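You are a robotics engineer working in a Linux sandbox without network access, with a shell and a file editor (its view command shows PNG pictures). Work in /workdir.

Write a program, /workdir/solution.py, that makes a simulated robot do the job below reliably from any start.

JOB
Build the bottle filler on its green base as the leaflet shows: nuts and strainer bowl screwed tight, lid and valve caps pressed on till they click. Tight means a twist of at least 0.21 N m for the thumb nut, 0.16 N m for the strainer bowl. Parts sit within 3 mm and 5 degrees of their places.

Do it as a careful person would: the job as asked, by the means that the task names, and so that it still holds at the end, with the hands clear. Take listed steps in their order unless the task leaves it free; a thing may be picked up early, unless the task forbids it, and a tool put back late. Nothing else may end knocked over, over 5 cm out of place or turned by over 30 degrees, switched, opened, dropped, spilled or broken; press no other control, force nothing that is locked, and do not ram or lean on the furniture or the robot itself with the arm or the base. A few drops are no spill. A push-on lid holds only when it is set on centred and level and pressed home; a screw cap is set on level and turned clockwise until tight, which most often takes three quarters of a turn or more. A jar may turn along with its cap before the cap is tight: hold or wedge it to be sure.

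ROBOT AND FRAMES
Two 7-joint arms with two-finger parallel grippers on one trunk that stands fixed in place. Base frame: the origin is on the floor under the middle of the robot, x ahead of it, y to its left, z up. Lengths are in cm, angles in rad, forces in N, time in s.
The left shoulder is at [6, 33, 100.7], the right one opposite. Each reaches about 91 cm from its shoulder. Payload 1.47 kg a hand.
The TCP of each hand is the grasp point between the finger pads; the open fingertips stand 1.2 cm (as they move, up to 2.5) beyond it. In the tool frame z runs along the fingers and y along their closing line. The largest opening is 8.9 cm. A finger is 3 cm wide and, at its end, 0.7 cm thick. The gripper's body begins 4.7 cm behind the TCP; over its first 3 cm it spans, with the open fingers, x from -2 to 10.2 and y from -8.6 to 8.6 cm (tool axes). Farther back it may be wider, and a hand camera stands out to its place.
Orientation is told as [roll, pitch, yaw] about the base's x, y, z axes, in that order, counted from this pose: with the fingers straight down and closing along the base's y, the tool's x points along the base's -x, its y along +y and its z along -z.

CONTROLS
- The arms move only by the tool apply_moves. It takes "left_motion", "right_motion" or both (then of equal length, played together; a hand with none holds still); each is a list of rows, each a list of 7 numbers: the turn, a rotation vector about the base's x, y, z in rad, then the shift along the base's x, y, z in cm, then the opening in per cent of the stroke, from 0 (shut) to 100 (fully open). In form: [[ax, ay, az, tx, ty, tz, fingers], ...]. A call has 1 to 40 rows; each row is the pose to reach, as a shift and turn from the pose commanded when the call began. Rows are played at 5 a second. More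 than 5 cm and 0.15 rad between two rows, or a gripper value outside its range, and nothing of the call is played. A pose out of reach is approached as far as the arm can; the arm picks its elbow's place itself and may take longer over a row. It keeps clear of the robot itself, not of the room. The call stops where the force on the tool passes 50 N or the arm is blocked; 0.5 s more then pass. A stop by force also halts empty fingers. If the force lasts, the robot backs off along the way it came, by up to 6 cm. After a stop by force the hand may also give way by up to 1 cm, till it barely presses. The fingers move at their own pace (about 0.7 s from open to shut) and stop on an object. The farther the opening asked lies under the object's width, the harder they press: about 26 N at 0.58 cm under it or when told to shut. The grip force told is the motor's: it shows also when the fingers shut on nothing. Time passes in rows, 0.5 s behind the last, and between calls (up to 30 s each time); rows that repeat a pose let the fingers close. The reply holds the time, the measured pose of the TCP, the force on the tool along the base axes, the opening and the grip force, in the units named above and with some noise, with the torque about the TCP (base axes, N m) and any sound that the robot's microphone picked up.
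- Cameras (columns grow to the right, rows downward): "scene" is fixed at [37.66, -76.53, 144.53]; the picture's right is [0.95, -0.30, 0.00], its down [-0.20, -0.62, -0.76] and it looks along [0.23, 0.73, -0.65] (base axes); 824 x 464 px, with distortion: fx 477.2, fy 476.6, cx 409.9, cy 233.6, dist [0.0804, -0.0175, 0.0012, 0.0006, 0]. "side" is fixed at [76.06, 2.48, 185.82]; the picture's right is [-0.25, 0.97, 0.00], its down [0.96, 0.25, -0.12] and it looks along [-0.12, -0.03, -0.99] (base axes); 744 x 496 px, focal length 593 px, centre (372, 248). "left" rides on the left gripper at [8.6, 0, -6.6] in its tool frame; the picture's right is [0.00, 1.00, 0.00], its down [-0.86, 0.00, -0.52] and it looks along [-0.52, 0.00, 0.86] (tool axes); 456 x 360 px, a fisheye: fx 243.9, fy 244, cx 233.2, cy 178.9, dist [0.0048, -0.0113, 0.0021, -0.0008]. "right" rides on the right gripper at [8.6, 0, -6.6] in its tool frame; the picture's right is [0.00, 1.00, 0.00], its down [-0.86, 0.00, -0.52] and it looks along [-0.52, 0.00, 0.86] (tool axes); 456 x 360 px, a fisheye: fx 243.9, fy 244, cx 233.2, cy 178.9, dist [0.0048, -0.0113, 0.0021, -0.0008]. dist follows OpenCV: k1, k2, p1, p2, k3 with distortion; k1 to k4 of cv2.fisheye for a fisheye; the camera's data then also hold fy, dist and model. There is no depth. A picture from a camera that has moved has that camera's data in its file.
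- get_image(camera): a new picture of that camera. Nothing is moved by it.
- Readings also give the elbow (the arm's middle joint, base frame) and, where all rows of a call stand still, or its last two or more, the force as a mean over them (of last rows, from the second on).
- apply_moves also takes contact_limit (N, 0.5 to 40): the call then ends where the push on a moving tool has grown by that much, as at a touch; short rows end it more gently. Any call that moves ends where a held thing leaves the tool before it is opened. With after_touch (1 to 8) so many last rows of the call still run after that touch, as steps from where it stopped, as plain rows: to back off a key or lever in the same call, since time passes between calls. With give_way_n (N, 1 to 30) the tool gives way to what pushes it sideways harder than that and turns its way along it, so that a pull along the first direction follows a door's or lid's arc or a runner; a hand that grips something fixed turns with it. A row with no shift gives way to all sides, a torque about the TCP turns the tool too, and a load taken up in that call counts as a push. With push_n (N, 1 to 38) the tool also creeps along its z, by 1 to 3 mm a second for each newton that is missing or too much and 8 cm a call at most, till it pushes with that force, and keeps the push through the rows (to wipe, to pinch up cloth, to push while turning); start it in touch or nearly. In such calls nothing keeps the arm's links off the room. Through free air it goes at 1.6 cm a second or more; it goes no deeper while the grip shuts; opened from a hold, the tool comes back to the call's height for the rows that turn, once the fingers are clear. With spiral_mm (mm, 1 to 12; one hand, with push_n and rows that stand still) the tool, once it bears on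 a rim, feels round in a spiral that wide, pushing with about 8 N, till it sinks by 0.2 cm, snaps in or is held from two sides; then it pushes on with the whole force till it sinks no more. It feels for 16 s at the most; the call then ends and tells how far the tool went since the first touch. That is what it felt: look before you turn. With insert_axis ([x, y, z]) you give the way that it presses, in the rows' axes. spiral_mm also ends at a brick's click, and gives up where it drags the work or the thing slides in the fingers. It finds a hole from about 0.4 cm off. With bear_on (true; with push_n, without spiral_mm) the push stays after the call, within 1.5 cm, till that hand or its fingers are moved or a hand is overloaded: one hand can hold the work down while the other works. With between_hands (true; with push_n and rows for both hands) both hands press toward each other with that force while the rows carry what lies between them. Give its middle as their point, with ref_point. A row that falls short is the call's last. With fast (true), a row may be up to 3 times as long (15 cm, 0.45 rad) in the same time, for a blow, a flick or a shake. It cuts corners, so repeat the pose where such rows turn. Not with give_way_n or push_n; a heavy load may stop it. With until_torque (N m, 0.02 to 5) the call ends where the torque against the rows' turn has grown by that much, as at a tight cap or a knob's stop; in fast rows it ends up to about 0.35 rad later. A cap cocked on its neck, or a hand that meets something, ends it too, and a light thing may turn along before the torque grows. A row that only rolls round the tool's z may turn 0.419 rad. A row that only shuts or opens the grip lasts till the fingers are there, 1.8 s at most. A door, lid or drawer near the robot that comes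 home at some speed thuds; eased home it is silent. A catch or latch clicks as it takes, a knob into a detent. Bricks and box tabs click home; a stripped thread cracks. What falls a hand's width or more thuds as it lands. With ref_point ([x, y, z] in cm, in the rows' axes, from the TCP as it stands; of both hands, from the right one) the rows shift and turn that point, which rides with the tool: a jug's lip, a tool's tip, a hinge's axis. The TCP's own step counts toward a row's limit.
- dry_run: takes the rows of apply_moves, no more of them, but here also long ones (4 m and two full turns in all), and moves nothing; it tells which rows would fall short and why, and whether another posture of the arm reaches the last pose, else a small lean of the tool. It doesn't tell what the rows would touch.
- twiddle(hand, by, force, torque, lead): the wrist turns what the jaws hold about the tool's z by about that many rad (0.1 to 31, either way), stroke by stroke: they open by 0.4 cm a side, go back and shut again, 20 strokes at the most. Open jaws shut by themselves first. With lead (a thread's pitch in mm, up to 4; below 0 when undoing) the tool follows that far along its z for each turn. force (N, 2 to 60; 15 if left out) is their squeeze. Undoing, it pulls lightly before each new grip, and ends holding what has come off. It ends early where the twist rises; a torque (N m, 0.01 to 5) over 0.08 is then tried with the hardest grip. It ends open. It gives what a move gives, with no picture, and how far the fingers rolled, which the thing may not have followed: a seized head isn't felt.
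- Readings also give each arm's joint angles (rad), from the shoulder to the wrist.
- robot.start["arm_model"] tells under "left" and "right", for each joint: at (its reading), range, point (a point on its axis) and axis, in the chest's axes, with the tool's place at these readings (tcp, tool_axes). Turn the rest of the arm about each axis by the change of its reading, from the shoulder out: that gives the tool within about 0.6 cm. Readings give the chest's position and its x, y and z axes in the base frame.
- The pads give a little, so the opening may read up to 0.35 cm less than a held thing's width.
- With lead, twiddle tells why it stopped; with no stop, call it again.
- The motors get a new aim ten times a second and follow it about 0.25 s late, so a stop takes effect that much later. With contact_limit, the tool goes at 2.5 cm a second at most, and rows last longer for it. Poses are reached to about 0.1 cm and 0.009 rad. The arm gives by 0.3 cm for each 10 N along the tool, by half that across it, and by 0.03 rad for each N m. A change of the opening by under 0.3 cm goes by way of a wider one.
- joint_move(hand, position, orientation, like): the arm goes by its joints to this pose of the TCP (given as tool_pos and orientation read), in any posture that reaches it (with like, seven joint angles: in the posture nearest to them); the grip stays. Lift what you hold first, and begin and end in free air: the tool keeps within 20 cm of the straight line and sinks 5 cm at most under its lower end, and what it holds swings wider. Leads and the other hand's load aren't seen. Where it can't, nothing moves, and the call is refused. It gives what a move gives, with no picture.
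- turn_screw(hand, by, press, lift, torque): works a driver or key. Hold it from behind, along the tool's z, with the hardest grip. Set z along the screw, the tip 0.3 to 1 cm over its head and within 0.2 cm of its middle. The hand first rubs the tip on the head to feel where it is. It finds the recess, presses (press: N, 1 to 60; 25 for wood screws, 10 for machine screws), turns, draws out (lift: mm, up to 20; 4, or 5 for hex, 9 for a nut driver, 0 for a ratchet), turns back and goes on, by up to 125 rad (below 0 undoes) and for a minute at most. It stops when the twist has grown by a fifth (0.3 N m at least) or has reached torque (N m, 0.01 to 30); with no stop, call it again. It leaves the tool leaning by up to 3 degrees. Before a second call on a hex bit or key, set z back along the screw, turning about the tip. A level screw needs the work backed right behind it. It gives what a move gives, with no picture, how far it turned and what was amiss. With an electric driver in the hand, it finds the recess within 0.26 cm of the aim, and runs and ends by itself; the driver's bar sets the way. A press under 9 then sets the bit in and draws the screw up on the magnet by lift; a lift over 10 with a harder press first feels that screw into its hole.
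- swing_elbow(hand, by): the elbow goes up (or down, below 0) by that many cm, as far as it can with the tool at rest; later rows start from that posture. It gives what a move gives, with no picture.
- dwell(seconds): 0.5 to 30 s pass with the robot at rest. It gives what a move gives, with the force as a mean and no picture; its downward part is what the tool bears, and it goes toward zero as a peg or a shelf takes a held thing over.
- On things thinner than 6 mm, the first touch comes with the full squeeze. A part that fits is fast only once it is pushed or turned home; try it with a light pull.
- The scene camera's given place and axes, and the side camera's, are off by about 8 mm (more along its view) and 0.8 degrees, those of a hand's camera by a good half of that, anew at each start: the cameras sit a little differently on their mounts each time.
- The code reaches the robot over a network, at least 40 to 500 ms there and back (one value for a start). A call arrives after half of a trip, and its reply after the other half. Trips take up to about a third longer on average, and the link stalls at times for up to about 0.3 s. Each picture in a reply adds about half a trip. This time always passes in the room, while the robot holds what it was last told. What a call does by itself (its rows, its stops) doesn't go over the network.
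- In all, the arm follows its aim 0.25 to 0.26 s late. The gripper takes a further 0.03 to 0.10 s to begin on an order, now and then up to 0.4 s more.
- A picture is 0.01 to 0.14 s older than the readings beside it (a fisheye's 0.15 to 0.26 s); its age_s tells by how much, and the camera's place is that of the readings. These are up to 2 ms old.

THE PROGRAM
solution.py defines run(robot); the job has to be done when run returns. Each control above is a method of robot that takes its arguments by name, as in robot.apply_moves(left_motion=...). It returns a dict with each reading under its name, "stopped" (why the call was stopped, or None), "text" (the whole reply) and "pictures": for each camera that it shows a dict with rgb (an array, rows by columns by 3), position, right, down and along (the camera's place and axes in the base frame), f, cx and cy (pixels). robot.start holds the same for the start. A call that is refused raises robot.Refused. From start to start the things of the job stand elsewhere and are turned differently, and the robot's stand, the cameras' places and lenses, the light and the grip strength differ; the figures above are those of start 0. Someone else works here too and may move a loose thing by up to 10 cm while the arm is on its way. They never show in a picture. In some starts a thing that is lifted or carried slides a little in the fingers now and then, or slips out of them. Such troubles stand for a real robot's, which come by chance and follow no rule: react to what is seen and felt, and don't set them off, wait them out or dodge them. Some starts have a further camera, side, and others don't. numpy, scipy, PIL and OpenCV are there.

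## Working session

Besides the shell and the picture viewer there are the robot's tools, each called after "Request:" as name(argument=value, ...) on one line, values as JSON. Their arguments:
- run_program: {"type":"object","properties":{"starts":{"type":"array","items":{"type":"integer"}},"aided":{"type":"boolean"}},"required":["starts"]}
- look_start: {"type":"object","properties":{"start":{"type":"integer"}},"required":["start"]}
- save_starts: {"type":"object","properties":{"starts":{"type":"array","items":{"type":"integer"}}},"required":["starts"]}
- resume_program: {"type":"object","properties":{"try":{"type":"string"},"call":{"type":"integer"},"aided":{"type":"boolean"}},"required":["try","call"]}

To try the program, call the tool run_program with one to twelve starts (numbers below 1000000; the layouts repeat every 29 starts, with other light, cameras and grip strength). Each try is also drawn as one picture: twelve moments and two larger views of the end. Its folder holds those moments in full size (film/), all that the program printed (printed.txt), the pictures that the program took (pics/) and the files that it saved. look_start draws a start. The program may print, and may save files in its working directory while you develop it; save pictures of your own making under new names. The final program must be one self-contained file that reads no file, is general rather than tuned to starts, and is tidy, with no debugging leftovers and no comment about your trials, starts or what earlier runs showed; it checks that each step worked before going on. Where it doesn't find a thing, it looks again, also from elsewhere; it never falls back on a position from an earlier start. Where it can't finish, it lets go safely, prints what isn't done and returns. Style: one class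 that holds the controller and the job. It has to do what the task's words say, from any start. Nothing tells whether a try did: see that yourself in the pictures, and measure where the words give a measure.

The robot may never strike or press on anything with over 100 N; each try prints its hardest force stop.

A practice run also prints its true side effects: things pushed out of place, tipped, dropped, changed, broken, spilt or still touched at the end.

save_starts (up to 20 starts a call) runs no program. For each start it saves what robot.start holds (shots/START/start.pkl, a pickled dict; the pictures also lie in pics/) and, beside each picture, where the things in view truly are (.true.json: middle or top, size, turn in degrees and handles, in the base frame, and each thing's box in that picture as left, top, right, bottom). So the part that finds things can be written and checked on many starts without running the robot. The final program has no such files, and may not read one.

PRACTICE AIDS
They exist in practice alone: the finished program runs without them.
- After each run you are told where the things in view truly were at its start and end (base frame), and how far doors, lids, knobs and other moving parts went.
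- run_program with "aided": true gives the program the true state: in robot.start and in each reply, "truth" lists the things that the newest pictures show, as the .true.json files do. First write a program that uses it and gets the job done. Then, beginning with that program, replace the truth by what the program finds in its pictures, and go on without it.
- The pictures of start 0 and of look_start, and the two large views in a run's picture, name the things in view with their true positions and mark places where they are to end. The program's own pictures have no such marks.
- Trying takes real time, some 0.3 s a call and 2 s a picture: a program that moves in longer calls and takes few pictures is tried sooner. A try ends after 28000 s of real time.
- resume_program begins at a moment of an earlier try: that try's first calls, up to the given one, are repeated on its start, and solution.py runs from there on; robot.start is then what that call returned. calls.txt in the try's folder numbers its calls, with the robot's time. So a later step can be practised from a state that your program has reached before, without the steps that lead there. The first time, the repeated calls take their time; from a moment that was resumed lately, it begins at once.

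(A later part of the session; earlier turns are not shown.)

```bash
cd /workdir; cat src/c_move.py; cat src/d_job.py
```

```text
    # ---------------------------------------------------------------- reach and clearance

    def spare_reach(self, hand, pose):
        """How much farther from the shoulder the arm could hold this pose."""
        wrist = pose[:3, 3] - 24.7 * pose[:3, 2] - self.shoulder[hand]
        along = wrist @ pose[:3, 2]
        return 64.9 - np.hypot(along, np.sqrt(wrist @ wrist - along ** 2) - 7.6)

    def within_reach(self, hand, pose, spare):
        inward = (self.shoulder[hand] - pose[:3, 3]) * (1, 1, 0)
        inward /= np.linalg.norm(inward)
        for _ in range(4):
            pose = shifted(pose, inward * max(0.0, spare - self.spare_reach(hand, pose)))
        return pose

    def gaps(self, pose, solids, points, skip=None):
        """The distances from a body at this pose to the bench and to each thing near it."""
        points, back = place(pose, points), inverse(pose)
        gaps = [points[:, 2].min() - self.bench]
        for thing in self.things:
            if thing is not skip:
                local = place(inverse(thing.pose), points)
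                local = local[(np.abs(local - thing.kind.middle) < thing.kind.half + 4).all(1)]
                if len(local):
                    gaps.append(min(distance(thing.kind.solids, local).min(),
                                    distance(solids, place(back @ thing.pose, thing.kind.skin)).min()))
        return np.array(gaps)

    def clearance(self, hand, pose):
        """How near the hand, and what it holds, would come to anything at this pose."""
        held = self.held[hand]
        if held is None:
            return self.gaps(pose, *hand_shape(self.opening[hand])).min()
        sort = held.thing.kind
        return min(self.gaps(pose, *hand_shape(sort.width), held.thing).min(),
                   self.gaps(pose @ held.grip, sort.solids, sort.skin, held.thing).min())

    # ---------------------------------------------------------------- moving

    def call(self, control, **arguments):
        self.reading = getattr(self.robot, control)(**arguments)
        for hand, held in self.held.items():
            if held:
                held.thing.pose = self.measured(hand) @ held.grip
        return self.reading

    def lost_aim(self, hand):
        self.aim[hand], self.samples[hand] = self.measured(hand), 1

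    def play(self, hand, poses, **options):
        """Plays the poses as rows. Says whether they were played to their end."""
        for first in range(0, len(poses), 22):
            part = poses[first:first + 22]
            rows = [[*step_to(self.aim[hand], pose).tolist(), 100 * self.opening[hand] / STROKE] for pose in part]
            reply = self.call("apply_moves", **{hand + "_motion": rows}, **options)
            if reply["stopped"] or "out of reach" in reply["text"]:
                self.lost_aim(hand)
                return False
            self.aim[hand] = part[-1]
        return True

    def settle(self, hand, pose):
        """Comes to rest at a pose nearby, and learns from the reading what pose is really commanded."""
        if not self.play(hand, between(self.aim[hand], pose, 1.0) + [pose] * 2):
            return False
        self.samples[hand] = min(self.samples[hand] + 1, 5)
        self.aim[hand] = stepped(pose, step_to(pose, self.measured(hand)) / self.samples[hand])
        return True

    def grip(self, hand, opening):
        self.opening[hand] = float(np.clip(opening, 0, STROKE))
        self.play(hand, [self.aim[hand]] * 2)

    def route(self, hand, goal):
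        """The corners and poses of a short way to the goal that is clear and within reach, or None."""
        start = self.aim[hand]
        pace = 3.0 if self.held[hand] else 4.4
        spare = min(2.0, self.spare_reach(hand, start), self.spare_reach(hand, goal))
        ends = [(pose[:3, 3], self.clearance(hand, pose)) for pose in (start, goal)]
        ways = [[]]
        for level in np.arange(min(start[2, 3], goal[2, 3]), self.bench + 44, 3.5):
            over = [shifted(pose, UP * max(0.0, level - pose[2, 3])) for pose in (start, goal)]
            ways += [over[:1], over[1:], over]
            for back in (7, 15, 25):
                near = [shifted(pose, (-back, 0, 0)) for pose in over]
                ways += [[over[0], near[0], over[1]], [over[0], near[1], over[1]], [over[0], *near, over[1]]]
        ways = [[start] + [self.within_reach(hand, pose, spare) for pose in way] + [goal] for way in ways]
        ways = [way for way in ways if min(pose[0, 3] for pose in way[1:]) > 38]
        ways.sort(key=lambda way: sum(np.linalg.norm(b[:3, 3] - a[:3, 3]) for a, b in zip(way, way[1:])))

        def is_clear(pose, margin):
            needed = min([margin] + [gap - 0.25 + 0.25 * np.linalg.norm(pose[:3, 3] - at) for at, gap in ends])
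            return self.clearance(hand, pose) > needed

        for margin in (2.5, 1.2):
            for way in ways:
                legs = [[self.within_reach(hand, pose, spare) for pose in between(a, b, 1.5, 0.07)]
                        for a, b in zip(way, way[1:])]
                poses = sum(legs, [])
                if all(is_clear(poses[index], margin) for index in self.random.permutation(len(poses))):
                    path = [start]
                    for a, b in zip(way, way[1:]):
                        for pose in between(a, b, pace):
                            path += between(path[-1], self.within_reach(hand, pose, spare), 4.8, 0.148)
                        path.append(path[-1])
                    return path[1:]
        return None

    def travel(self, hand, goal):
        path = self.route(hand, goal)
        return path is not None and self.play(hand, path) and self.settle(hand, goal)

    def park(self, hand):
        goal = tool_frame(self.shoulder[hand] * (1, 1.2, 0) + (40, 0, self.bench + 27), 180)
        return np.linalg.norm(goal[:3, 3] - self.aim[hand][:3, 3]) < 1 or self.travel(hand, goal)

    def take_over(self, hand):
        """Clears the bench for one hand."""
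        return self.park(HANDS[1 - HANDS.index(hand)])

    # ---------------------------------------------------------------- looking about

    def look_at(self, hand, target, yaw=180, away=34.0):
        """A picture of a point from the clear and reachable place that is nearest to the given yaw, or None."""
        options = [(turn, tilt) for turn in range(90, 271, 30) for tilt in (25, 35, 15, 45)]
        for turn, tilt in sorted(options, key=lambda option: abs(option[0] - yaw) + 2 * abs(option[1] - 26)):
            pose = tool_frame((0, 0, 0), turn, tilt)
            eye = pose @ self.mount[hand]
            pose = shifted(pose, target - place(eye, (0, -0.08 * away, away)))
            if self.spare_reach(hand, pose) > 2 and self.clearance(hand, pose) > 2.5 and self.travel(hand, pose):
                return self.look(hand)
        return None

    def sweep(self, yaw):
        """Pictures that cover the bench."""
        views = []
        for hand, side, targets in (("left", 1, ((62, 34), (77, 28), (78, 4), (60, 2))),
                                    ("right", -1, ((62, -40), (66, -22), (78, -6)))):
            self.take_over(hand)
            self.opening[hand] = STROKE
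            views += [self.look_at(hand, np.array([x, y, self.bench]), 180 + side * (yaw - 180)) for x, y in targets]
        return [view for view in views if view]

    def survey(self):
        """Calibrates the cameras and finds everything on the bench."""
        for hand in HANDS:
            position = self.shoulder[hand] * (1, 1.2, 0) + (40, 0, self.bench + 27)
            self.call("joint_move", hand=hand, position=position.tolist(), orientation=[0, 0, np.pi],
                      like=[0, 0, 0, 1.7, 0, 1.7, 0])
            self.lost_aim(hand)
        views = self.sweep(180)
        self.search(views, [(BASE, 1), (RACK, 1)])
        self.base = self.all_of(BASE)[0]
        self.things += [new_thing(sort, self.all_of(RACK)[0].pose @ frame(at), sunk) for sort, at, sunk in RACK_SLOTS]
        close = []
        for hand, side in (("right", -1), ("left", 1)):
            self.take_over(hand)
            for x, y, z, yaw, tilt in ((0, 11, 16, -90, 30), (0, 7, 13, -10, 25), (-4.5, 7, 14, 60, 0),
                                       (-6.5, 5, 16, 120, -20)):
                if self.travel(hand, tool_frame(place(self.base.pose, (x, side * y, z)), 180 + side * yaw, tilt)):
                    close.append(self.look(hand))
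        self.calibrate(close)
        self.things = [self.base]
        self.search(views, [(LEAFLET, 1), (RACK, 1)])
        self.things += [new_thing(sort, self.all_of(RACK)[0].pose @ frame(at), sunk) for sort, at, sunk in RACK_SLOTS]
        self.search(views, LOOSE)

    def search(self, views, wanted):
        """Finds things in the views, and sweeps the bench from other sides for those that don't show."""
        for yaw in (None, 120, 240, 180):
            if yaw:
                views[:] = self.sweep(yaw)
            lacking = [sort.name for sort, count in wanted if not self.find(views, sort, count)]
            if not lacking:
                return
        raise RuntimeError("can't find the " + ", ".join(lacking))

    def all_of(self, sort, built=None):
        return [thing for thing in self.things if thing.kind is sort and built in (None, thing.built)]

    def take_stock(self, view):
        """Marks the loose things that aren't where they were, and looks for them in the same view."""
        for sort, count in LOOSE:
            for thing in self.all_of(sort, built=False):
                share = self.colour_share(view, thing, thing.pose)
                if share is not None and share < 0.45 and not thing.missed:
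                    self.note("missed", thing, share)
                    thing.missed = True
            self.find([view], sort, count)

    # ---------------------------------------------------------------- choosing grasps

    def stance_cost(self, hand, pose, opening, rise):
        """How awkward it is for the open hand to stand at this pose and to rise from it; inf if it can't."""
        yaw = tool_angles(pose)[0]
        spare = min(self.spare_reach(hand, pose), self.spare_reach(hand, shifted(pose, UP * rise)))
        if abs(yaw - 180) > 130 or spare < 0.7:
            return np.inf
        cost = 0.5 * max(0.0, 3 - spare) ** 2 + abs(yaw - 180) / 300
        for share in (0, 0.35, 0.7, 1):
            gaps = self.gaps(shifted(pose, UP * rise * share), *hand_shape(opening))
            if gaps.min() < 0.1:
                return np.inf
            cost += (np.maximum(0, 1.8 - gaps) ** 2).sum() / (1 + 3 * share)
        return cost

    def stances(self, hand, thing, pose, depth, tilt, yaws):
        """The cost of each grasp yaw with the thing standing at this pose."""
        sort, before = thing.kind, thing.pose
        thing.pose = pose
        rise = max(depth, sort.height - sort.hold_above) + 1.0
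        costs = [self.stance_cost(hand, pose @ grasp_frame(sort, yaw, tilt), sort.width + SPREAD, rise) for yaw in yaws]
        thing.pose = before
        return np.array(costs)

    def plan(self, thing, seat, hands=HANDS, tilts=range(0, 51, 5)):
        """The cheapest grasp that can both take the thing and put it in its seat, or None."""
        sort, best = thing.kind, None
        yaws = np.arange(0, 360, 10) if sort.turns is None else (90 + np.array(sort.turns + (180, 0))) % 360
        yaws = np.unique(yaws)
        for tilt in tilts:
            for hand in hands:
                if best and best.cost < (tilt / 16) ** 2 + best.floor:
                    continue
                take = self.stances(hand, thing, thing.pose, thing.sunk, tilt, yaws)
                if np.isinf(take.min()):
                    continue
                put = self.stances(hand, thing, seat.pose, seat.depth, tilt, yaws)
                turn = (yaws[None] - yaws[:, None]) % 360
                cost = take[:, None] + put + np.minimum(turn, 360 - turn) / 300 + (tilt / 16) ** 2
                if sort.turns is not None:
                    cost[~np.isin(turn, sort.turns)] = np.inf
                i, k = np.unravel_index(cost.argmin(), cost.shape)
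                if cost[i, k] < (best.cost if best else np.inf):
                    best = Record(thing=thing, hand=hand, cost=cost[i, k], floor=0.0, turn=turn[i, k],
                                  grasp=grasp_frame(sort, yaws[i], tilt))
        return best

    # ---------------------------------------------------------------- taking and putting

    def lower(self, hand, pose, force, pace=0.4):
        """Goes straight to the pose until it meets something. Says whether the way was free."""
        return self.play(hand, between(self.aim[hand], pose, pace) + [pose], contact_limit=force)

    def rise(self, hand, by):
        goal = shifted(self.aim[hand], UP * by)
        return self.play(hand, between(self.aim[hand], goal, 1.2) + [goal])

    def pick(self, plan):
        """Looks at the thing from above, grips it and lifts it. Says whether the hand holds it."""
        hand, thing, sort = plan.hand, plan.thing, plan.thing.kind
        above = UP * (max(3.0, sort.height - sort.hold_above) + 1.5)
        self.take_over(hand)
        self.opening[hand] = round(sort.width + SPREAD, 2)
        if not self.travel(hand, shifted(thing.pose @ plan.grasp, above)):
            raise RuntimeError("no clear way to the " + sort.name)
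        view, expected = self.look(hand), thing.pose
        self.take_stock(view)
        result = self.fit_standing([view], thing)
        self.note("pick", hand, thing, result, self.aim[hand])
        if any(other.missed for other in self.things) or result.agree < 0.45:
            thing.missed = result.agree < 0.45
            return False
        thing.pose = result.pose
        if np.linalg.norm(thing.pose[:3, 3] - expected[:3, 3]) > 1.0:
            return False
        pose = thing.pose @ plan.grasp
        self.settle(hand, shifted(pose, above))
        if not self.lower(hand, pose, 8):
            self.rise(hand, above[2])
            return False
        self.settle(hand, pose)
        self.grip(hand, sort.width - 0.9)
        width = self.reading[hand + "_grip_width"]
        view = self.look(hand)
        tool = self.measured(hand)
        grip = inverse(tool) @ thing.pose
        grip[1, 3] -= place(grip, (0, 0, sort.hold_above))[1]
        if sort.turns is not None:
            grip[:3, :3] = plan.grasp[:3, :3].T
        thing.pose = tool @ grip
        standing = self.fit_standing([view], thing)
        held = Record(thing=thing, grip=grip, turn=plan.turn, bias=np.eye(4), width=width)
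        free = self.fit_held(view, held)
        self.note("gripped", width, thing, standing, free, self.reading[hand + "_wrist_force"])
        if abs(width - sort.width + 0.12) > 0.4:
            self.grip(hand, sort.width + SPREAD)
            self.rise(hand, above[2])
            return False
        held.bias = inverse(thing.pose) @ free.pose
        self.held[hand] = held
        self.rise(hand, thing.sunk + 2.0)
        return True

    def fit_held(self, view, held):
        """Fits the held thing: it can only slide and turn between the pads."""
        axes = view.tool @ frame((0, 0, fingertip(held.thing.kind.width) - 0.7))
        doubt = np.array([0.2, 0.02, 0.2, 0, 0.04, 0])
        return self.fit([view], held.thing, doubt, axes, view.tool @ held.grip @ held.bias)

    def check_grip(self, hand):
        """Measures how the thing sits in the fingers now."""
        held = self.held[hand]
        view = self.look(hand)
        result = self.fit_held(view, held)
        pose = result.pose @ inverse(held.bias)
        self.note("held", self.reading[hand + "_grip_width"], step_to(view.tool @ held.grip, pose) * (57, 57, 57, 1, 1, 1), result)

    def put(self, hand, seat):
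        held = self.held[hand]
        thing = held.thing
        goal = seat.pose @ frame(turn=(0, 0, held.turn))
        pose = goal @ inverse(held.grip)
        above = shifted(pose, UP * (seat.depth + 1.0))
        if not self.travel(hand, above):
            raise RuntimeError("no clear way to put the " + thing.kind.name)
        self.check_grip(hand)
        self.settle(hand, above)
        self.note("above", step_to(above, self.measured(hand)) * (57, 57, 57, 1, 1, 1))
        self.lower(hand, shifted(pose, UP * -0.6), 5, 0.2)
        self.note("down", step_to(pose, self.measured(hand)) * (57, 57, 57, 1, 1, 1), self.reading[hand + "_wrist_force"])
        self.check_grip(hand)
        return goal

    def let_go(self, hand, goal):
        thing = self.held[hand].thing
        sort = thing.kind
        self.held[hand] = None
        thing.pose = goal
        self.grip(hand, sort.width + SPREAD)
        self.rise(hand, max(3.0, sort.height - sort.hold_above) + 1.0)
        self.settle(hand, self.aim[hand])
        view = self.look(hand)
        result = self.fit_standing([view], thing)
        self.note("placed", thing, result, self.fit([view], thing, np.array([0.2, 0.2, 0.2, 0.02, 0.02, 0.02 * (sort.turns is not None)])))
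        thing.pose = result.pose

    def mount_part(self, sort, pose, depth, hands=HANDS, tilts=range(0, 51, 5)):
        seat = Record(pose=pose, depth=depth)
        for _ in range(5):
            plans = [self.plan(thing, seat, hands, tilts) for thing in self.all_of(sort, built=False)]
            plan = min(filter(None, plans), key=lambda plan: plan.cost, default=None)
            if plan is None:
                raise RuntimeError("no grasp for the " + sort.name)
            self.note("plan", plan.hand, plan.thing, plan.grasp, plan.turn, plan.cost)
            if self.pick(plan):
                self.let_go(plan.hand, self.put(plan.hand, seat))
                plan.thing.built = True
                return plan.thing
            self.search([], LOOSE)
        raise RuntimeError("can't take the " + sort.name)

    # ---------------------------------------------------------------- the job

    def on_base(self, y, z):
        return self.base.pose @ frame((0, y, z))

    def steps(self):
        yield lambda: self.survey()
        yield lambda: self.mount_part(PAN, self.on_base(STATIONS[1], PLATE), 0.55)
        yield lambda: self.mount_part(NEST, self.on_base(STATIONS[1], PLATE + 0.2), 1.6)
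        for y in STATIONS:
            yield lambda y=y: self.mount_part(BOTTLE, self.on_base(y, PLATE + 0.4), 2.6)
        for y in SOCKETS.values():
            yield lambda y=y: self.mount_part(COLUMN, self.on_base(y, PLATE), 3.2)
        yield lambda: self.mount_part(MANIFOLD, self.on_base(0, PLATE + 13), 4.0)

    def build(self):
        for step in list(self.steps())[self.done:]:
            step()
            self.done += 1
            self.checkpoint()

    def work(self):
        self.build()


def run(robot):
    BottleFiller(robot).work()
```

```bash
cd /workdir; cat src/z_dev.py; cat build.py; cat dev.py; cat t7.py; cat t4.py
```

```text
# ---- development only
import pickle, base64, time as _time
np.set_printoptions(suppress=True, precision=2, linewidth=220)
QUIET = {"candidate", "view"}
def _show(x):
    if isinstance(x, Record):
        if hasattr(x, "kind"): return "%s %s" % (x.kind.name, _show(x.pose))
        return "[%s agree %.2f n %d%s]" % (_show(x.pose), x.agree, x.count, " col %.2f shown %.2f" % (x.colour, x.shown) if hasattr(x, "colour") else "")
    if isinstance(x, np.ndarray) and x.shape == (4, 4):
        if x[2, 2] < -0.3: return "%s ytr %s" % (x[:3, 3], np.round(tool_angles(x), 1))
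        return "%s rpy %s" % (x[:3, 3], np.round(Rotation.from_matrix(x[:3, :3]).as_euler("xyz", degrees=True), 1))
    if isinstance(x, float): return "%.2f" % x
    return str(x)
def _note(self, *a):
    if a[0] not in QUIET: print("#%d" % getattr(self.robot, "n", 0), *[_show(x) for x in a])
BottleFiller.note = _note
KINDS = {k.name: k for k in (BASE, LEAFLET, RACK, PAN, NEST, BOTTLE, COLUMN, MANIFOLD, NUT, BOWL, STRAINER, LID, SPOUT, CAP)}
class Spy:
    def __init__(s, r, n=0): s.r = r; s.n = n; s.start = r.start; s.Refused = r.Refused
    def __getattr__(s, name):
        f = getattr(s.r, name)
        def g(**k):
            s.n += 1
            out = f(**k)
            if name != "get_image":
                extra = [l for l in out["text"].split("\n") if not l.startswith(("left", "right", "chest", "time_s"))]
                if extra: print("#%d   > %s" % (s.n, " | ".join(extra)))
            return out
        return g
class _P(pickle.Pickler):
    def persistent_id(s, o):
        if isinstance(o, Record) and hasattr(o, "hold_above"): return o.name
class _U(pickle.Unpickler):
    def persistent_load(s, n): return KINDS[n]
def _checkpoint(self, tag=""):
    d = {k: v for k, v in self.__dict__.items() if k not in ("robot", "reading", "views")}
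    if hasattr(self.robot, "n"):
        with open("state_%04d.pkl" % self.robot.n, "wb") as f: _P(f).dump(d)
BottleFiller.checkpoint = _checkpoint
def restore(robot, blob):
    import io
    j = BottleFiller.__new__(BottleFiller)
    j.__dict__.update(_U(io.BytesIO(blob)).load()); j.robot = robot; j.reading = robot.start
    return j
RESUME = None
def run(robot):
    if RESUME:
        j = restore(Spy(robot, RESUME[0]), base64.b64decode(RESUME[1]))
        exec(RESUME[2])
    else:
        j = BottleFiller(Spy(robot)); j.work()
    print("cpu", _time.process_time(), "sim", j.reading["time_s"], "calls", j.robot.n)
"""build.py [run call [code-or-file]]  -> solution.py with the development aids"""
import sys,glob,base64,os
s=''.join(open(f).read() for f in sorted(glob.glob('/workdir/src/[a-z]_*.py')))
if len(sys.argv)>2:
    f=glob.glob('/workdir/runs/%03d_*/**/state_%04d.pkl'%(int(sys.argv[1]),int(sys.argv[2])),recursive=True)[0]
    code=sys.argv[3] if len(sys.argv)>3 else 'j.build()'
    if os.path.exists(code): code=open(code).read()
    s=s.replace('RESUME = None','RESUME = %r'%((int(sys.argv[2]),base64.b64encode(open(f,'rb').read()).decode(),code),))
open('/workdir/solution.py','w').write(s)
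compile(s,'solution.py','exec')
import glob,time,sys,json,pickle
import geo
exec(''.join(open(f).read() for f in sorted(glob.glob('/workdir/src/[a-z]_*.py'))))
np.set_printoptions(suppress=True,precision=2,linewidth=200)
def mk(s=0):
    return BottleFiller(Record(start=geo.start(s),Refused=RuntimeError))
def V(j,run,n,opening=8.9):
    f=glob.glob(f'/workdir/runs/{run:03d}_*/pics/{n:03d}_*.png')[0]
    return j.make_view('left' if 'left' in f else 'right',geo.load(f),opening)
def overlay(j,v,things,s=2,crop=None,gain=1.4,label=''):
    im=cv2.resize(np.clip(v.lens['rgb'][:,:,::-1]*float(gain),0,255).astype(np.uint8),None,fx=s,fy=s,interpolation=cv2.INTER_CUBIC)
    for t in things:
        e=j.visible_edges(v,t,t.pose)
        for u in j.project(v,place(t.pose,e[:,:3])): cv2.circle(im,tuple(np.round(((u+.5)*s-.5)*16).astype(int).tolist()),13,(0,255,0) if t.kind.colour in('red','orange') else (255,0,255),-1,cv2.LINE_AA,4)
    if crop:
        u=((j.project(v,place(things[0].pose,things[0].kind.solids[0,:3]))+.5)*s)
        im=cv2.getRectSubPix(im,(crop,crop),(float(u[0]),float(u[1])))
    cv2.putText(im,label,(3,12),0,.45,(0,255,255),1)
    return im
def sheet(ims,out='v/a.png',cols=2):
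    ims=list(ims)
    while len(ims)%cols: ims.append(ims[0]*0)
    cv2.imwrite(out,np.vstack([np.hstack(ims[i:i+cols]) for i in range(0,len(ims),cols)]))
import io
def rundir(run,s=None): return sorted(glob.glob(f'/workdir/runs/{run:03d}_'+('*' if s is None else f'start{s}')))[0]
def state(d,call=None):
    fs=sorted(glob.glob(d+'/state_*.pkl'))
    f=[f for f in fs if call is None or int(f[-8:-4])<=call]
    f=f[-1] if f else fs[0]
    j=restore(Record(start=None,Refused=RuntimeError),open(f,'rb').read())
    for t in j.things:
        t.kind=KINDS[t.kind.name]
    return j
def picfile(d,call):
    calls=[int(l.split()[0]) for l in open(d+'/calls.txt') if 'get_image' in l]
    fs=[f for f in sorted(glob.glob(d+'/pics/*.png')) if '/000_' not in f]
    return fs[calls.index(call)-(len(calls)-len(fs))]
def P(j,d,call,opening=8.9):
    f=picfile(d,call)
    return j.make_view('left' if 'left' in f else 'right',geo.load(f),opening)
from t4 import *
def world(s):
    d=glob.glob(f'runs/00[89]_start{s}')[0]; j=mk(s); vs=views(j,pics(d))
    j.mount_error,j.bench,bp=pickle.load(open('/tmp/cal%d.pkl'%s,'rb'))
    j.base=new_thing(BASE,bp); j.things=[j.base]; ov=vs[:7]
    j.search(ov,[(LEAFLET,1),(RACK,1)])
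    j.things += [new_thing(sort, j.all_of(RACK)[0].pose @ frame(at), sunk) for sort, at, sunk in RACK_SLOTS]
    j.search(ov,LOOSE); return j
def sim(j,sort,pose,depth,hands=HANDS,tilts=range(0,51,5)):
    t=time.time(); seat=Record(pose=pose,depth=depth)
    plans=[j.plan(x,seat,hands,tilts) for x in j.all_of(sort,built=False)]
    p=min(filter(None,plans),key=lambda p:p.cost,default=None)
    if not p: print('NO PLAN',sort.name); j.all_of(sort,built=False)[0].pose=pose; j.all_of(sort,built=False)[0].built=True; return
    print(sort.name,p.hand,p.thing.pose[:2,3],'take',tool_angles(p.thing.pose@p.grasp)[:2],'turn',p.turn,'cost %.1f t %.1f'%(p.cost,time.time()-t))
    p.thing.pose=pose;p.thing.built=True
if __name__=='__main__':
    j=world(int(sys.argv[1])); B=j.on_base
    sim(j,PAN,B(-3.5,.8),.55); sim(j,NEST,B(-3.5,1),1.6)
    for y in STATIONS: sim(j,BOTTLE,B(y,1.2),2.6)
    for y in (28,-50): sim(j,NUT,frame((57,y,j.bench)),0)
    for y in SOCKETS.values(): sim(j,COLUMN,B(y,.8),3.2)
    sim(j,MANIFOLD,B(0,13.8),4)
    for x,y in zip(j.all_of(NUT),(13.5,-13.5)): x.pose=B(y,16.35)
    j.all_of(BOWL)[0].pose=frame((57,8,j.bench))
    sim(j,BOWL,B(INLET,16.35),1.25,tilts=[0]); sim(j,STRAINER,B(INLET,19.6),2.6); sim(j,LID,B(INLET,21.4),1.0)
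    for y in STATIONS[::-1]: sim(j,SPOUT,B(y,16.35-6),6)
    for y in STATIONS[::-1]: sim(j,CAP,B(y,16.35+1.4),1.2)
from t3 import *
from multiprocessing import Pool
NAMES={'sample bottle':'bottle','filler column':'column','filling spout':'spout'}
def truth(s):
    out={}
    for f in glob.glob(f'shots/{s}/pics/*.true.json'):
        for t in json.load(open(f))['things']: out[(NAMES.get(t['name'],t['name']),*t['centre'][:2])]=t['yaw']+90
    return out
def one(a):
    d,sw=a
    s=int(d.split('start')[1]); j=mk(s); vs=views(j,pics(d))
    j.mount_error,j.bench,bp=pickle.load(open('/tmp/cal%d.pkl'%s,'rb'))
    j.base=Record(kind=BASE,pose=bp,missed=False,built=True); j.things=[j.base]
    ov=vs[:7] if sw==0 else vs[15:]
    T=truth(s); t=time.time(); msg=f'start {s} sweep {sw}:'
    for k,n in [(LEAFLET,1),(RACK,1)]+LOOSE:
        if not j.find(ov,k,n): msg+=' MISSING '+k.name
        if k is RACK: j.things+=[Record(kind=sort, pose=j.things[-1].pose @ frame(at), missed=False, built=False,score=(1,1)) for sort, at in RACK_SLOTS]
    for x in j.things[1:]:
        e=[(np.hypot(x.pose[0,3]-k[1],x.pose[1,3]-k[2]),y) for k,y in T.items() if k[0]==x.kind.name]
        if x.kind in (COLUMN,SPOUT) or (x.kind in (LID,CAP,BOWL,RACK) and sum(x.score)>1.5): continue
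        if e and min(e)[0]<0.35 and sum(x.score)>1.35 and (x.kind.turns is None or abs(yaw_of(x.pose)-min(e)[1])<1.5): continue
        msg+=f' | {x.kind.name} {x.pose[:2,3]} {yaw_of(x.pose):.0f} s{x.score[0]:.2f},{x.score[1]:.2f}'+(f' e{min(e)[0]:.2f}' if e else '')
    cv2.imwrite(f'/tmp/ov{s}_{sw}.png',np.hstack([overlay(j,ov[i],j.things,s=1) for i in (1,2,3,5)]))
    return msg+f' t{time.time()-t:.0f}'
if __name__=='__main__':
    with Pool(2) as p:
        for m in p.imap(one,[(d,sw) for d in sorted(glob.glob('runs/00[89]_*')) for sw in (0,1)][:int(sys.argv[1])]): print(m)
```

View /workdir/start0/pics/000_scene.png

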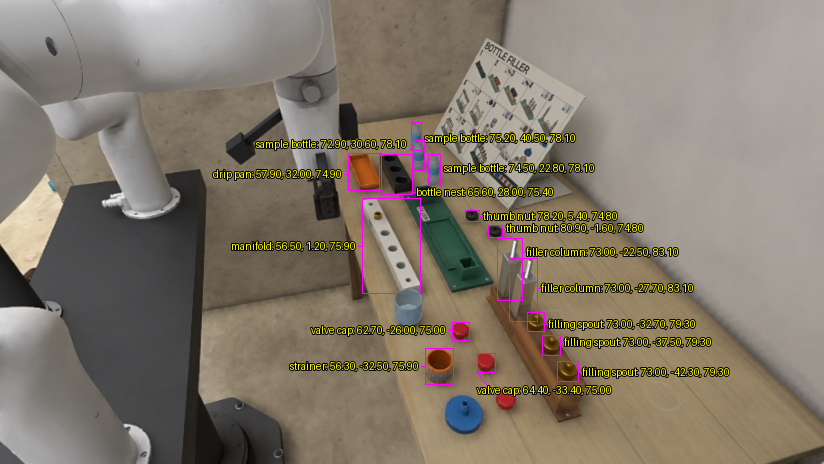

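View /workdir/start0/pics/000_side.png

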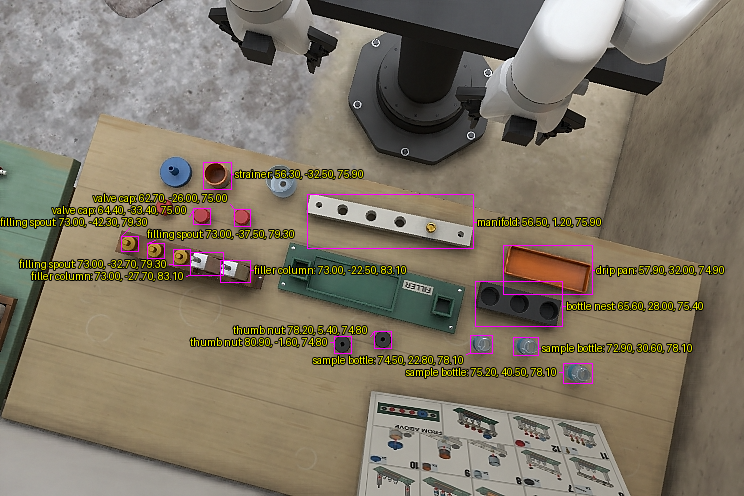

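```bash
cd /workdir; ls v | head -100; ls runs; ls runs/010_start1 runs/010_start1/film; cat runs/010_start1/printed.txt | head -80; cat t3.py
```

```text
a.png
b.png
c.png
o.png
side0.png
side1.png
002_start1
004_start4
005_start4
006_start4
007_start4
008_start1
009_start0
009_start12
009_start19
009_start20
009_start22
009_start3
009_start6
009_start9
010_start1
runs/010_start1:
calls.txt
film
film.png
pics
printed.txt
solution.py
state_0051.pkl
state_0071.pkl
state_0093.pkl
state_0112.pkl

runs/010_start1/film:
00_0s.png
01_13s.png
02_30s.png
03_47s.png
04_67s.png
05_78s.png
06_109s.png
07_124s.png
08_149s.png
09_169s.png
10_206s.png
11_220s.png
#51 calibration [69.49  0.97 74.06 -0.53 -0.46 -0.35 -0.63 -0.    0.    0.01 -0.05 -0.12  0.67 -0.01 -0.01  0.01] 0.35
#51 plan left drip pan [57.82 27.75 74.06] rpy [ 0.   0.  -6.4] [-0.    0.17  3.33] ytr [90. 15.  0.] 0 7.13
#55 pick left drip pan [57.82 27.75 74.06] rpy [ 0.   0.  -6.4] [[57.65 27.22 74.06] rpy [ 0.   0.  -6.8] agree 0.78 n 102] [57.83 27.93 81.88] ytr [83.6 15.   0. ]
#60 gripped 5.64 drip pan [57.66 27.22 74.06] rpy [ 0.1  0.1 -6.8] [[57.74 27.26 74.06] rpy [ 0.1  0.1 -7.1] agree 0.76 n 91] [[57.73 27.47 73.93] rpy [-1.1  0.2 -6.9] agree 0.65 n 92] [-0.3, 0.0, 0.4]
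#64 held 5.60 [ 1.08 -0.01 -0.    0.04 -0.16  0.16] [[69.54 -2.6  76.51] rpy [-0.   0.1 -0.6] agree 0.96 n 82]
#65 above [-0.01  0.    0.03  0.01 -0.04  0.01]
#66   > stopped in row 10 (left hand): the force on the tool changed by as much as was asked; the commanded pose now lies on the row's line, as far along as the tool got
#66 down [ 0.1  -0.    0.03 -0.03 -0.14  0.2 ] [0.5, -1.0, 1.9]
#67 held 5.60 [ 1.59 -0.02 -0.    0.05 -0.11  0.21] [[69.48 -2.57 75.21] rpy [ 0.6  0.1 -0.6] agree 0.90 n 78]
#71 placed drip pan [69.45 -2.53 74.86] rpy [ 0.   0.  -0.5] [[69.6  -2.64 74.86] rpy [ 0.   0.  -0.3] agree 0.82 n 102] [[69.58 -2.61 74.65] rpy [ 1.4  0.2 -0.6] agree 0.97 n 102]
#71 plan left bottle nest [67.89 27.63 74.06] rpy [ 0.   0.  -1.4] [-0.    0.21  4.45] ytr [90. 15.  0.] 0 7.23
#74 missed bottle nest [67.89 27.63 74.06] rpy [ 0.   0.  -1.4] 0.24
#74 missed thumb nut [79.94 10.53 74.06] rpy [0. 0. 0.] 0.43
#74 pick left bottle nest [64.86 35.15 74.06] rpy [ 0.   0.  -2.9] [[64.86 35.15 74.06] rpy [ 0.   0.  -2.9] agree 0.86 n 135] [67.89 27.88 83.01] ytr [88.6 15.  -0.1]
#74 plan left bottle nest [64.86 35.15 74.06] rpy [ 0.   0.  -2.9] [-0.    0.21  4.45] ytr [90. 15.  0.] 0 6.82
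#77 pick left bottle nest [64.86 35.15 74.06] rpy [ 0.   0.  -2.9] [[64.78 35.13 74.06] rpy [ 0.   0.  -2.6] agree 0.91 n 181] [64.88 35.38 83.01] ytr [87.1 15.  -0. ]
#82 gripped 4.82 bottle nest [64.79 35.13 74.06] rpy [-0.1  0.2 -2.7] [[64.83 35.09 74.06] rpy [-0.1  0.2 -2.6] agree 0.77 n 161] [[64.79 35.12 74.01] rpy [ 0.1  0.3 -2.7] agree 0.82 n 161] [-0.6, 0.5, 0.6]
#86 held 4.82 [-0.39  0.01  0.    0.05  0.11 -0.31] [[69.62 -2.53 77.29] rpy [-0.2  0.3 -0.8] agree 0.76 n 161]
#87 above [-0.18  0.11 -0.17  0.08  0.02 -0.  ]
#88   > stopped in row 7 (left hand): the force on the tool changed by as much as was asked; the commanded pose now lies on the row's line, as far along as the tool got
#88 down [-0.19 -0.49 -0.35  0.06 -0.08  2.04] [0.2, 0.6, -0.3]
#89 held 4.82 [-0.39  0.01 -0.    0.05  0.1  -0.28] [[69.55 -2.64 76.8 ] rpy [-0.3 -0.3 -0.8] agree 0.75 n 161]
#93 placed bottle nest [69.45 -2.53 75.06] rpy [ 0.   0.  -0.5] [[69.48 -2.33 75.06] rpy [ 0.   0.  -0.3] agree 0.81 n 181] [[69.46 -2.5  75.37] rpy [ 0.1  0.4 -0.3] agree 0.96 n 181]
#93 plan left bottle [78.52 24.32 74.06] rpy [0. 0. 0.] [-0.22  0.13  5.97] ytr [150.  15.   0.] 340 6.40
#96 pick left bottle [78.52 24.32 74.06] rpy [0. 0. 0.] [[78.58 24.39 74.06] rpy [0. 0. 0.] agree 0.78 n 129] [78.3  24.46 86.51] ytr [150.   15.    0.2]
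#101 gripped 3.02 bottle [78.57 24.38 74.06] rpy [-0.  0.  0.] [[78.59 24.34 74.06] rpy [-0.  0.  0.] agree 0.66 n 99] [[78.3  24.43 74.02] rpy [1.2 2.2 0. ] agree 0.70 n 98] [0.7, -0.3, -0.8]
#105 held 3.02 [ 0.06  0.05  0.   -0.07  0.12 -0.01] [[68.92 -7.85 78.9 ] rpy [  1.3   2.6 -20.5] agree 0.50 n 94]
#106 above [ 0.13  0.11  0.02 -0.02  0.    0.06]
#107   > stopped in row 20 (left hand): the force on the tool changed by as much as was asked; the commanded pose now lies on the row's line, as far along as the tool got
#107 down [ 0.09  0.07  0.02  0.01 -0.04  0.58] [-0.8, 0.2, 1.2]
#108 held 3.02 [-0.47 -0.39 -0.    0.    0.04  0.01] [[69.15 -8.04 75.87] rpy [  0.9   2.  -20.5] agree 0.56 n 79]
#112 placed bottle [69.4  -8.03 75.26] rpy [  0.    0.  -20.5] [[69.21 -7.88 75.26] rpy [  0.    0.  -20.5] agree 0.71 n 113] [[69.32 -8.   75.71] rpy [ -0.2   0.3 -20.5] agree 0.83 n 115]
#112 plan left bottle [75.98 40.2  74.06] rpy [0. 0. 0.] [-0.08  0.14  5.89] ytr [120.  10.   0.] 350 5.64
#115 pick left bottle [75.98 40.2  74.06] rpy [0. 0. 0.] [[75.86 40.08 74.06] rpy [0. 0. 0.] agree 0.87 n 128] [75.9  40.32 86.48] ytr [120.  10.  -0.]
#120 gripped 2.94 bottle [75.83 40.07 74.06] rpy [-0.  0.  0.] [[75.95 40.   74.06] rpy [-0.  0.  0.] agree 0.71 n 89] [[75.69 40.26 73.98] rpy [2.  1.4 0. ] agree 0.80 n 81] [0.8, -0.1, -0.1]
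#122   > heard: thud | stopped in row 10 (left hand): the held thing left the tool; the commanded pose is now the measured one
Traceback (most recent call last):
  File "solution.py", line 1027, in run
    j = BottleFiller(Spy(robot)); j.work()
                                  ~~~~~~^^
  File "solution.py", line 970, in work
    self.build()
    ~~~~~~~~~~^^
  File "solution.py", line 965, in build
    step()
    ~~~~^^
  File "solution.py", line 958, in <lambda>
    yield lambda y=y: self.mount_part(BOTTLE, self.on_base(y, PLATE + 0.4), 2.6)
                      ~~~~~~~~~~~~~~~^^^^^^^^^^^^^^^^^^^^^^^^^^^^^^^^^^^^^^^^^^^
  File "solution.py", line 942, in mount_part
    self.let_go(plan.hand, self.put(plan.hand, seat))
                           ~~~~~~~~^^^^^^^^^^^^^^^^^
  File "solution.py", line 911, in put
    raise RuntimeError("no clear way to put the " + thing.kind.name)
RuntimeError: no clear way to put the bottle
from dev import *
import sys
def pics(d): return [f for f in sorted(glob.glob(d+'/pics/*.png')) if '/000_' not in f]
def views(j,fs): return [j.make_view('left' if 'left' in f else 'right',geo.load(f),8.9) for f in fs]
def setup(d):
    s=int(d.split('start')[1]); j=mk(s); vs=views(j,pics(d))
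    j.find(vs[:7],BASE,1); j.base=j.things[0]; j.calibrate(vs[7:15]); return s,j,vs
if __name__=='__main__':
  for d in sorted(glob.glob('runs/00[89]_*')):
    s,j,vs=setup(d)
    for v in vs[7:15]+[vs[3],vs[6]]:
        r=j.fit([v],j.base,np.array([.1,.1,.1,0,0,.01])); print('   ',v.hand,r.pose[:3,3]-j.base.pose[:3,3],round(yaw_of(r.pose),2),round(r.agree,2),end=';')
    print()
    pickle.dump((j.mount_error,j.bench,j.base.pose),open('/tmp/cal%d.pkl'%s,'wb'))
```

```bash
cd /workdir; ls runs/002_start1/pics runs/00[4-7]_start4/pics pics | head -150; cat geo.py; cat e1.py | head -60
```

```text
pics:

runs/002_start1/pics:
000_left.json
000_left.png
000_right.json
000_right.png
000_scene.json
000_scene.png
000_side.json
000_side.png

runs/004_start4/pics:
000_left.json
000_left.png
000_right.json
000_right.png
000_scene.json
000_scene.png
000_side.json
000_side.png
003_left.json
003_left.png
006_left.json
006_left.png
008_left.json
008_left.png
010_left.json
010_left.png
013_left.json
013_left.png
015_left.json
015_left.png
017_left.json
017_left.png
020_left.json
020_left.png
022_left.json
022_left.png
024_left.json
024_left.png
027_left.json
027_left.png
029_left.json
029_left.png
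032_left.json
032_left.png

runs/005_start4/pics:
000_left.json
000_left.png
000_right.json
000_right.png
000_scene.json
000_scene.png
000_side.json
000_side.png
005_left.json
005_left.png
012_left.json
012_left.png
014_left.json
014_left.png
016_left.json
016_left.png
020_left.json
020_left.png
022_left.json
022_left.png
025_left.json
025_left.png
027_left.json
027_left.png
029_left.json
029_left.png
032_left.json
032_left.png
036_left.json
036_left.png
038_left.json
038_left.png
041_left.json
041_left.png
044_right.json
044_right.png
047_right.json
047_right.png
049_right.json
049_right.png
052_right.json
052_right.png
054_right.json
054_right.png
058_right.json
058_right.png
061_right.json
061_right.png
065_right.json
065_right.png
069_right.json
069_right.png

runs/006_start4/pics:
000_left.json
000_left.png
000_right.json
000_right.png
000_scene.json
000_scene.png
000_side.json
000_side.png
008_left.json
008_left.png
010_left.json
010_left.png
013_left.json
013_left.png
015_left.json
015_left.png
018_left.json
018_left.png
020_left.json
020_left.png
022_left.json
022_left.png
025_left.json
025_left.png
027_left.json
027_left.png
029_left.json
029_left.png
032_left.json
032_left.png
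034_left.json
034_left.png
036_left.json
036_left.png
039_left.json
039_left.png
041_left.json
041_left.png
043_left.json
043_left.png
046_left.json
046_left.png
048_left.json
048_left.png
050_left.json
050_left.png
053_left.json
import numpy as np, cv2, pickle, json
def rays(cam, uv):
    uv=np.asarray(uv,float).reshape(-1,1,2)
    K=np.array([[cam['f'],0,cam['cx']],[0,cam.get('fy',cam['f']),cam['cy']],[0,0,1]])
    if cam.get('model')=='fisheye':
        n=cv2.fisheye.undistortPoints(uv,K,np.array(cam['dist'],float))
    else:
        n=cv2.undistortPoints(uv,K,np.array(cam.get('dist',[0,0,0,0,0]),float))
    n=n.reshape(-1,2)
    d=n[:,:1]*np.array(cam['right'])+n[:,1:]*np.array(cam['down'])+np.array(cam['along'])
    return d/np.linalg.norm(d,axis=1,keepdims=True)
def proj(cam,P):
    P=np.asarray(P,float); sh=P.shape[:-1]
    Q=(P.reshape(-1,3)-np.array(cam['position']))@np.array([cam['right'],cam['down'],cam['along']]).T
    if cam.get('model')=='fisheye':
        r=np.hypot(Q[:,0],Q[:,1])+1e-9; th=np.arctan2(r,Q[:,2]); k=cam['dist']
        td=th*(1+k[0]*th**2+k[1]*th**4+k[2]*th**6+k[3]*th**8)
        x,y=Q[:,0]/r*td,Q[:,1]/r*td
    else:
        k=cam.get('dist',[0,0,0,0,0]); a,b=Q[:,0]/Q[:,2],Q[:,1]/Q[:,2]; r2=a*a+b*b
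        g=1+k[0]*r2+k[1]*r2**2+k[4]*r2**3
        x=a*g+2*k[2]*a*b+k[3]*(r2+2*a*a); y=b*g+k[2]*(r2+2*b*b)+2*k[3]*a*b
    return np.stack([cam['f']*x+cam['cx'],cam.get('fy',cam['f'])*y+cam['cy']],-1).reshape(*sh,2)
def tri(obs):
    A=np.zeros((3,3));b=np.zeros(3)
    for cam,uv in obs:
        d=rays(cam,uv)[0];M=np.eye(3)-np.outer(d,d);A+=M;b+=M@np.array(cam['position'])
    return np.linalg.solve(A,b)
def onz(cam,uv,z):
    d=rays(cam,uv);p=np.array(cam['position']);return p+d*((z-p[2])/d[:,2:])
def start(s): return pickle.load(open(f'/workdir/shots/{s}/start.pkl','rb'))
def load(path):
    c=json.load(open(path.replace('.png','.json')));c['rgb']=cv2.imread(path)[:,:,::-1].copy();return c
def ortho(cam,x0,x1,y0,y1,z,res):
    X,Y=np.meshgrid(np.arange(x1,x0,-res),np.arange(y1,y0,-res),indexing='ij')
    uv=proj(cam,np.stack([X,Y,np.full_like(X,z)],-1)).astype(np.float32)
    return cv2.remap(cam['rgb'],uv[...,0],uv[...,1],cv2.INTER_CUBIC)
def grid(cam,x0,x1,y0,y1,z,res=0.025,gain=1.5):
    im=np.clip(ortho(cam,x0,x1,y0,y1,z,res)[:,:,::-1]*float(gain),0,255).astype(np.uint8).copy()
    for x in range(int(np.ceil(x0)),int(x1)+1):
        r=int((x1-x)/res); cv2.line(im,(0,r),(8,r),(0,255,255),1); cv2.putText(im,str(x),(10,r+4),0,0.35,(0,255,255),1)
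        for y in range(int(np.ceil(y0)),int(y1)+1):
            c=int((y1-y)/res); cv2.circle(im,(c,r),1,(0,255,255),-1)
    for y in range(int(np.ceil(y0)),int(y1)+1):
        c=int((y1-y)/res); cv2.putText(im,str(y),(c-8,12),0,0.35,(0,255,255),1)
    return im
def run(robot):
    b=B(robot); b.extra=lambda:None
    b.jm('right',[55,-35,102],90,[0,0,0,1.7,0,1.7,0])
    b.jm('left',[55,35,102],90,[0,0,0,1.7,0,1.7,0])
    def V(h,p,yaw,pitch):
        b.go(h,p,ori(yaw,pitch),hold=3); b.show(h); robot.get_image(camera=h)
    V('left',[63,27,97],90,20)
    V('left',[69,12,90],90,30)
    V('left',[69,8,86],90,5)
    V('left',[69,8,86],170,25)
    V('left',[71,10,92],150,35)
    V('left',[65,8,88],240,0)
    V('left',[63,6,90],300,-20)
    b.go('left',[58,20,98],ori(200))
    V('left',[72,24,97],170,35)
    b.go('left',[55,35,102],ori(180))
    b.go('right',[63,-25,99],ori(180,10))
    V('right',[63,-25,99],270,20)
    V('right',[69,-10,90],270,30)
    V('right',[68,-6,86],270,5)
    V('right',[69,-6,86],190,25)
    V('right',[71,-8,92],210,35)
    V('right',[63,-6,88],120,0)
    V('right',[61,-4,90],60,-20)
    b.go('right',[58,-20,100],ori(120))
    V('right',[61,-43,83],180,10)
    b.go('right',[55,-35,92],ori(120))
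    V('right',[55,-26,85],90,-25)
    V('right',[60,-50,82],90,-20)
    b.go('right',[50,-20,102],ori(90))
    b.go('left',[50,14,95],ori(180))
    V('right',[50,-2,106],90,-55)
    b.go('left',[50,14,95],ori(90),g=35);b.show('left')
    robot.get_image(camera='right')
    b.go('left',[50,14,95],ori(180));b.show('left')
    robot.get_image(camera='right')
    b.go('right',[50,-25,106],ori(90))
```

```bash
cd /workdir; cat > /tmp/leaf.py <<'E'
import sys; sys.path.insert(0,'/workdir')
import geo,cv2,glob,numpy as np
fs=sorted(glob.glob('runs/00[45]_start4/pics/0*_left.png'))
ims=[cv2.putText(cv2.resize(cv2.imread(f),None,fx=.5,fy=.5),f[5:8]+f[-13:-9],(3,12),0,.5,(0,255,255)) for f in fs]
while len(ims)%7: ims.append(ims[0]*0)
cv2.imwrite('v/a.png',np.vstack([np.hstack(ims[i:i+7]) for i in range(0,len(ims),7)]))
E
python3 /tmp/leaf.py
```

```text
(no output)
```

View /workdir/v/a.png

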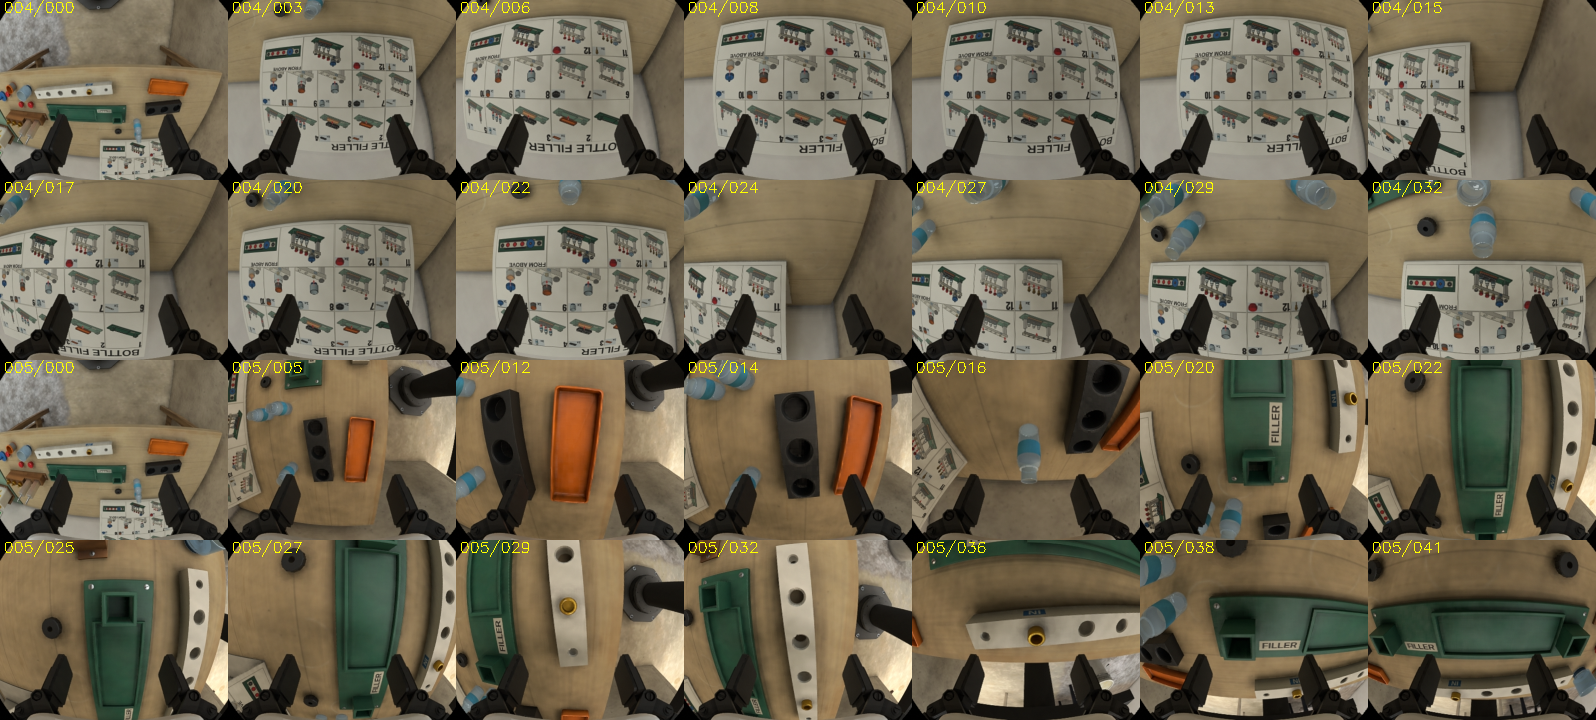

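```bash
cd /workdir; python3 -c "
import cv2,numpy as np
a=cv2.imread('runs/004_start4/pics/010_left.png')[60:270,60:400]
a=cv2.resize(np.clip(a*1.4,0,255).astype(np.uint8),None,fx=4,fy=4,interpolation=cv2.INTER_CUBIC)[::-1,::-1]
cv2.imwrite('v/a.png',a)"
```

```text
(no output)
```

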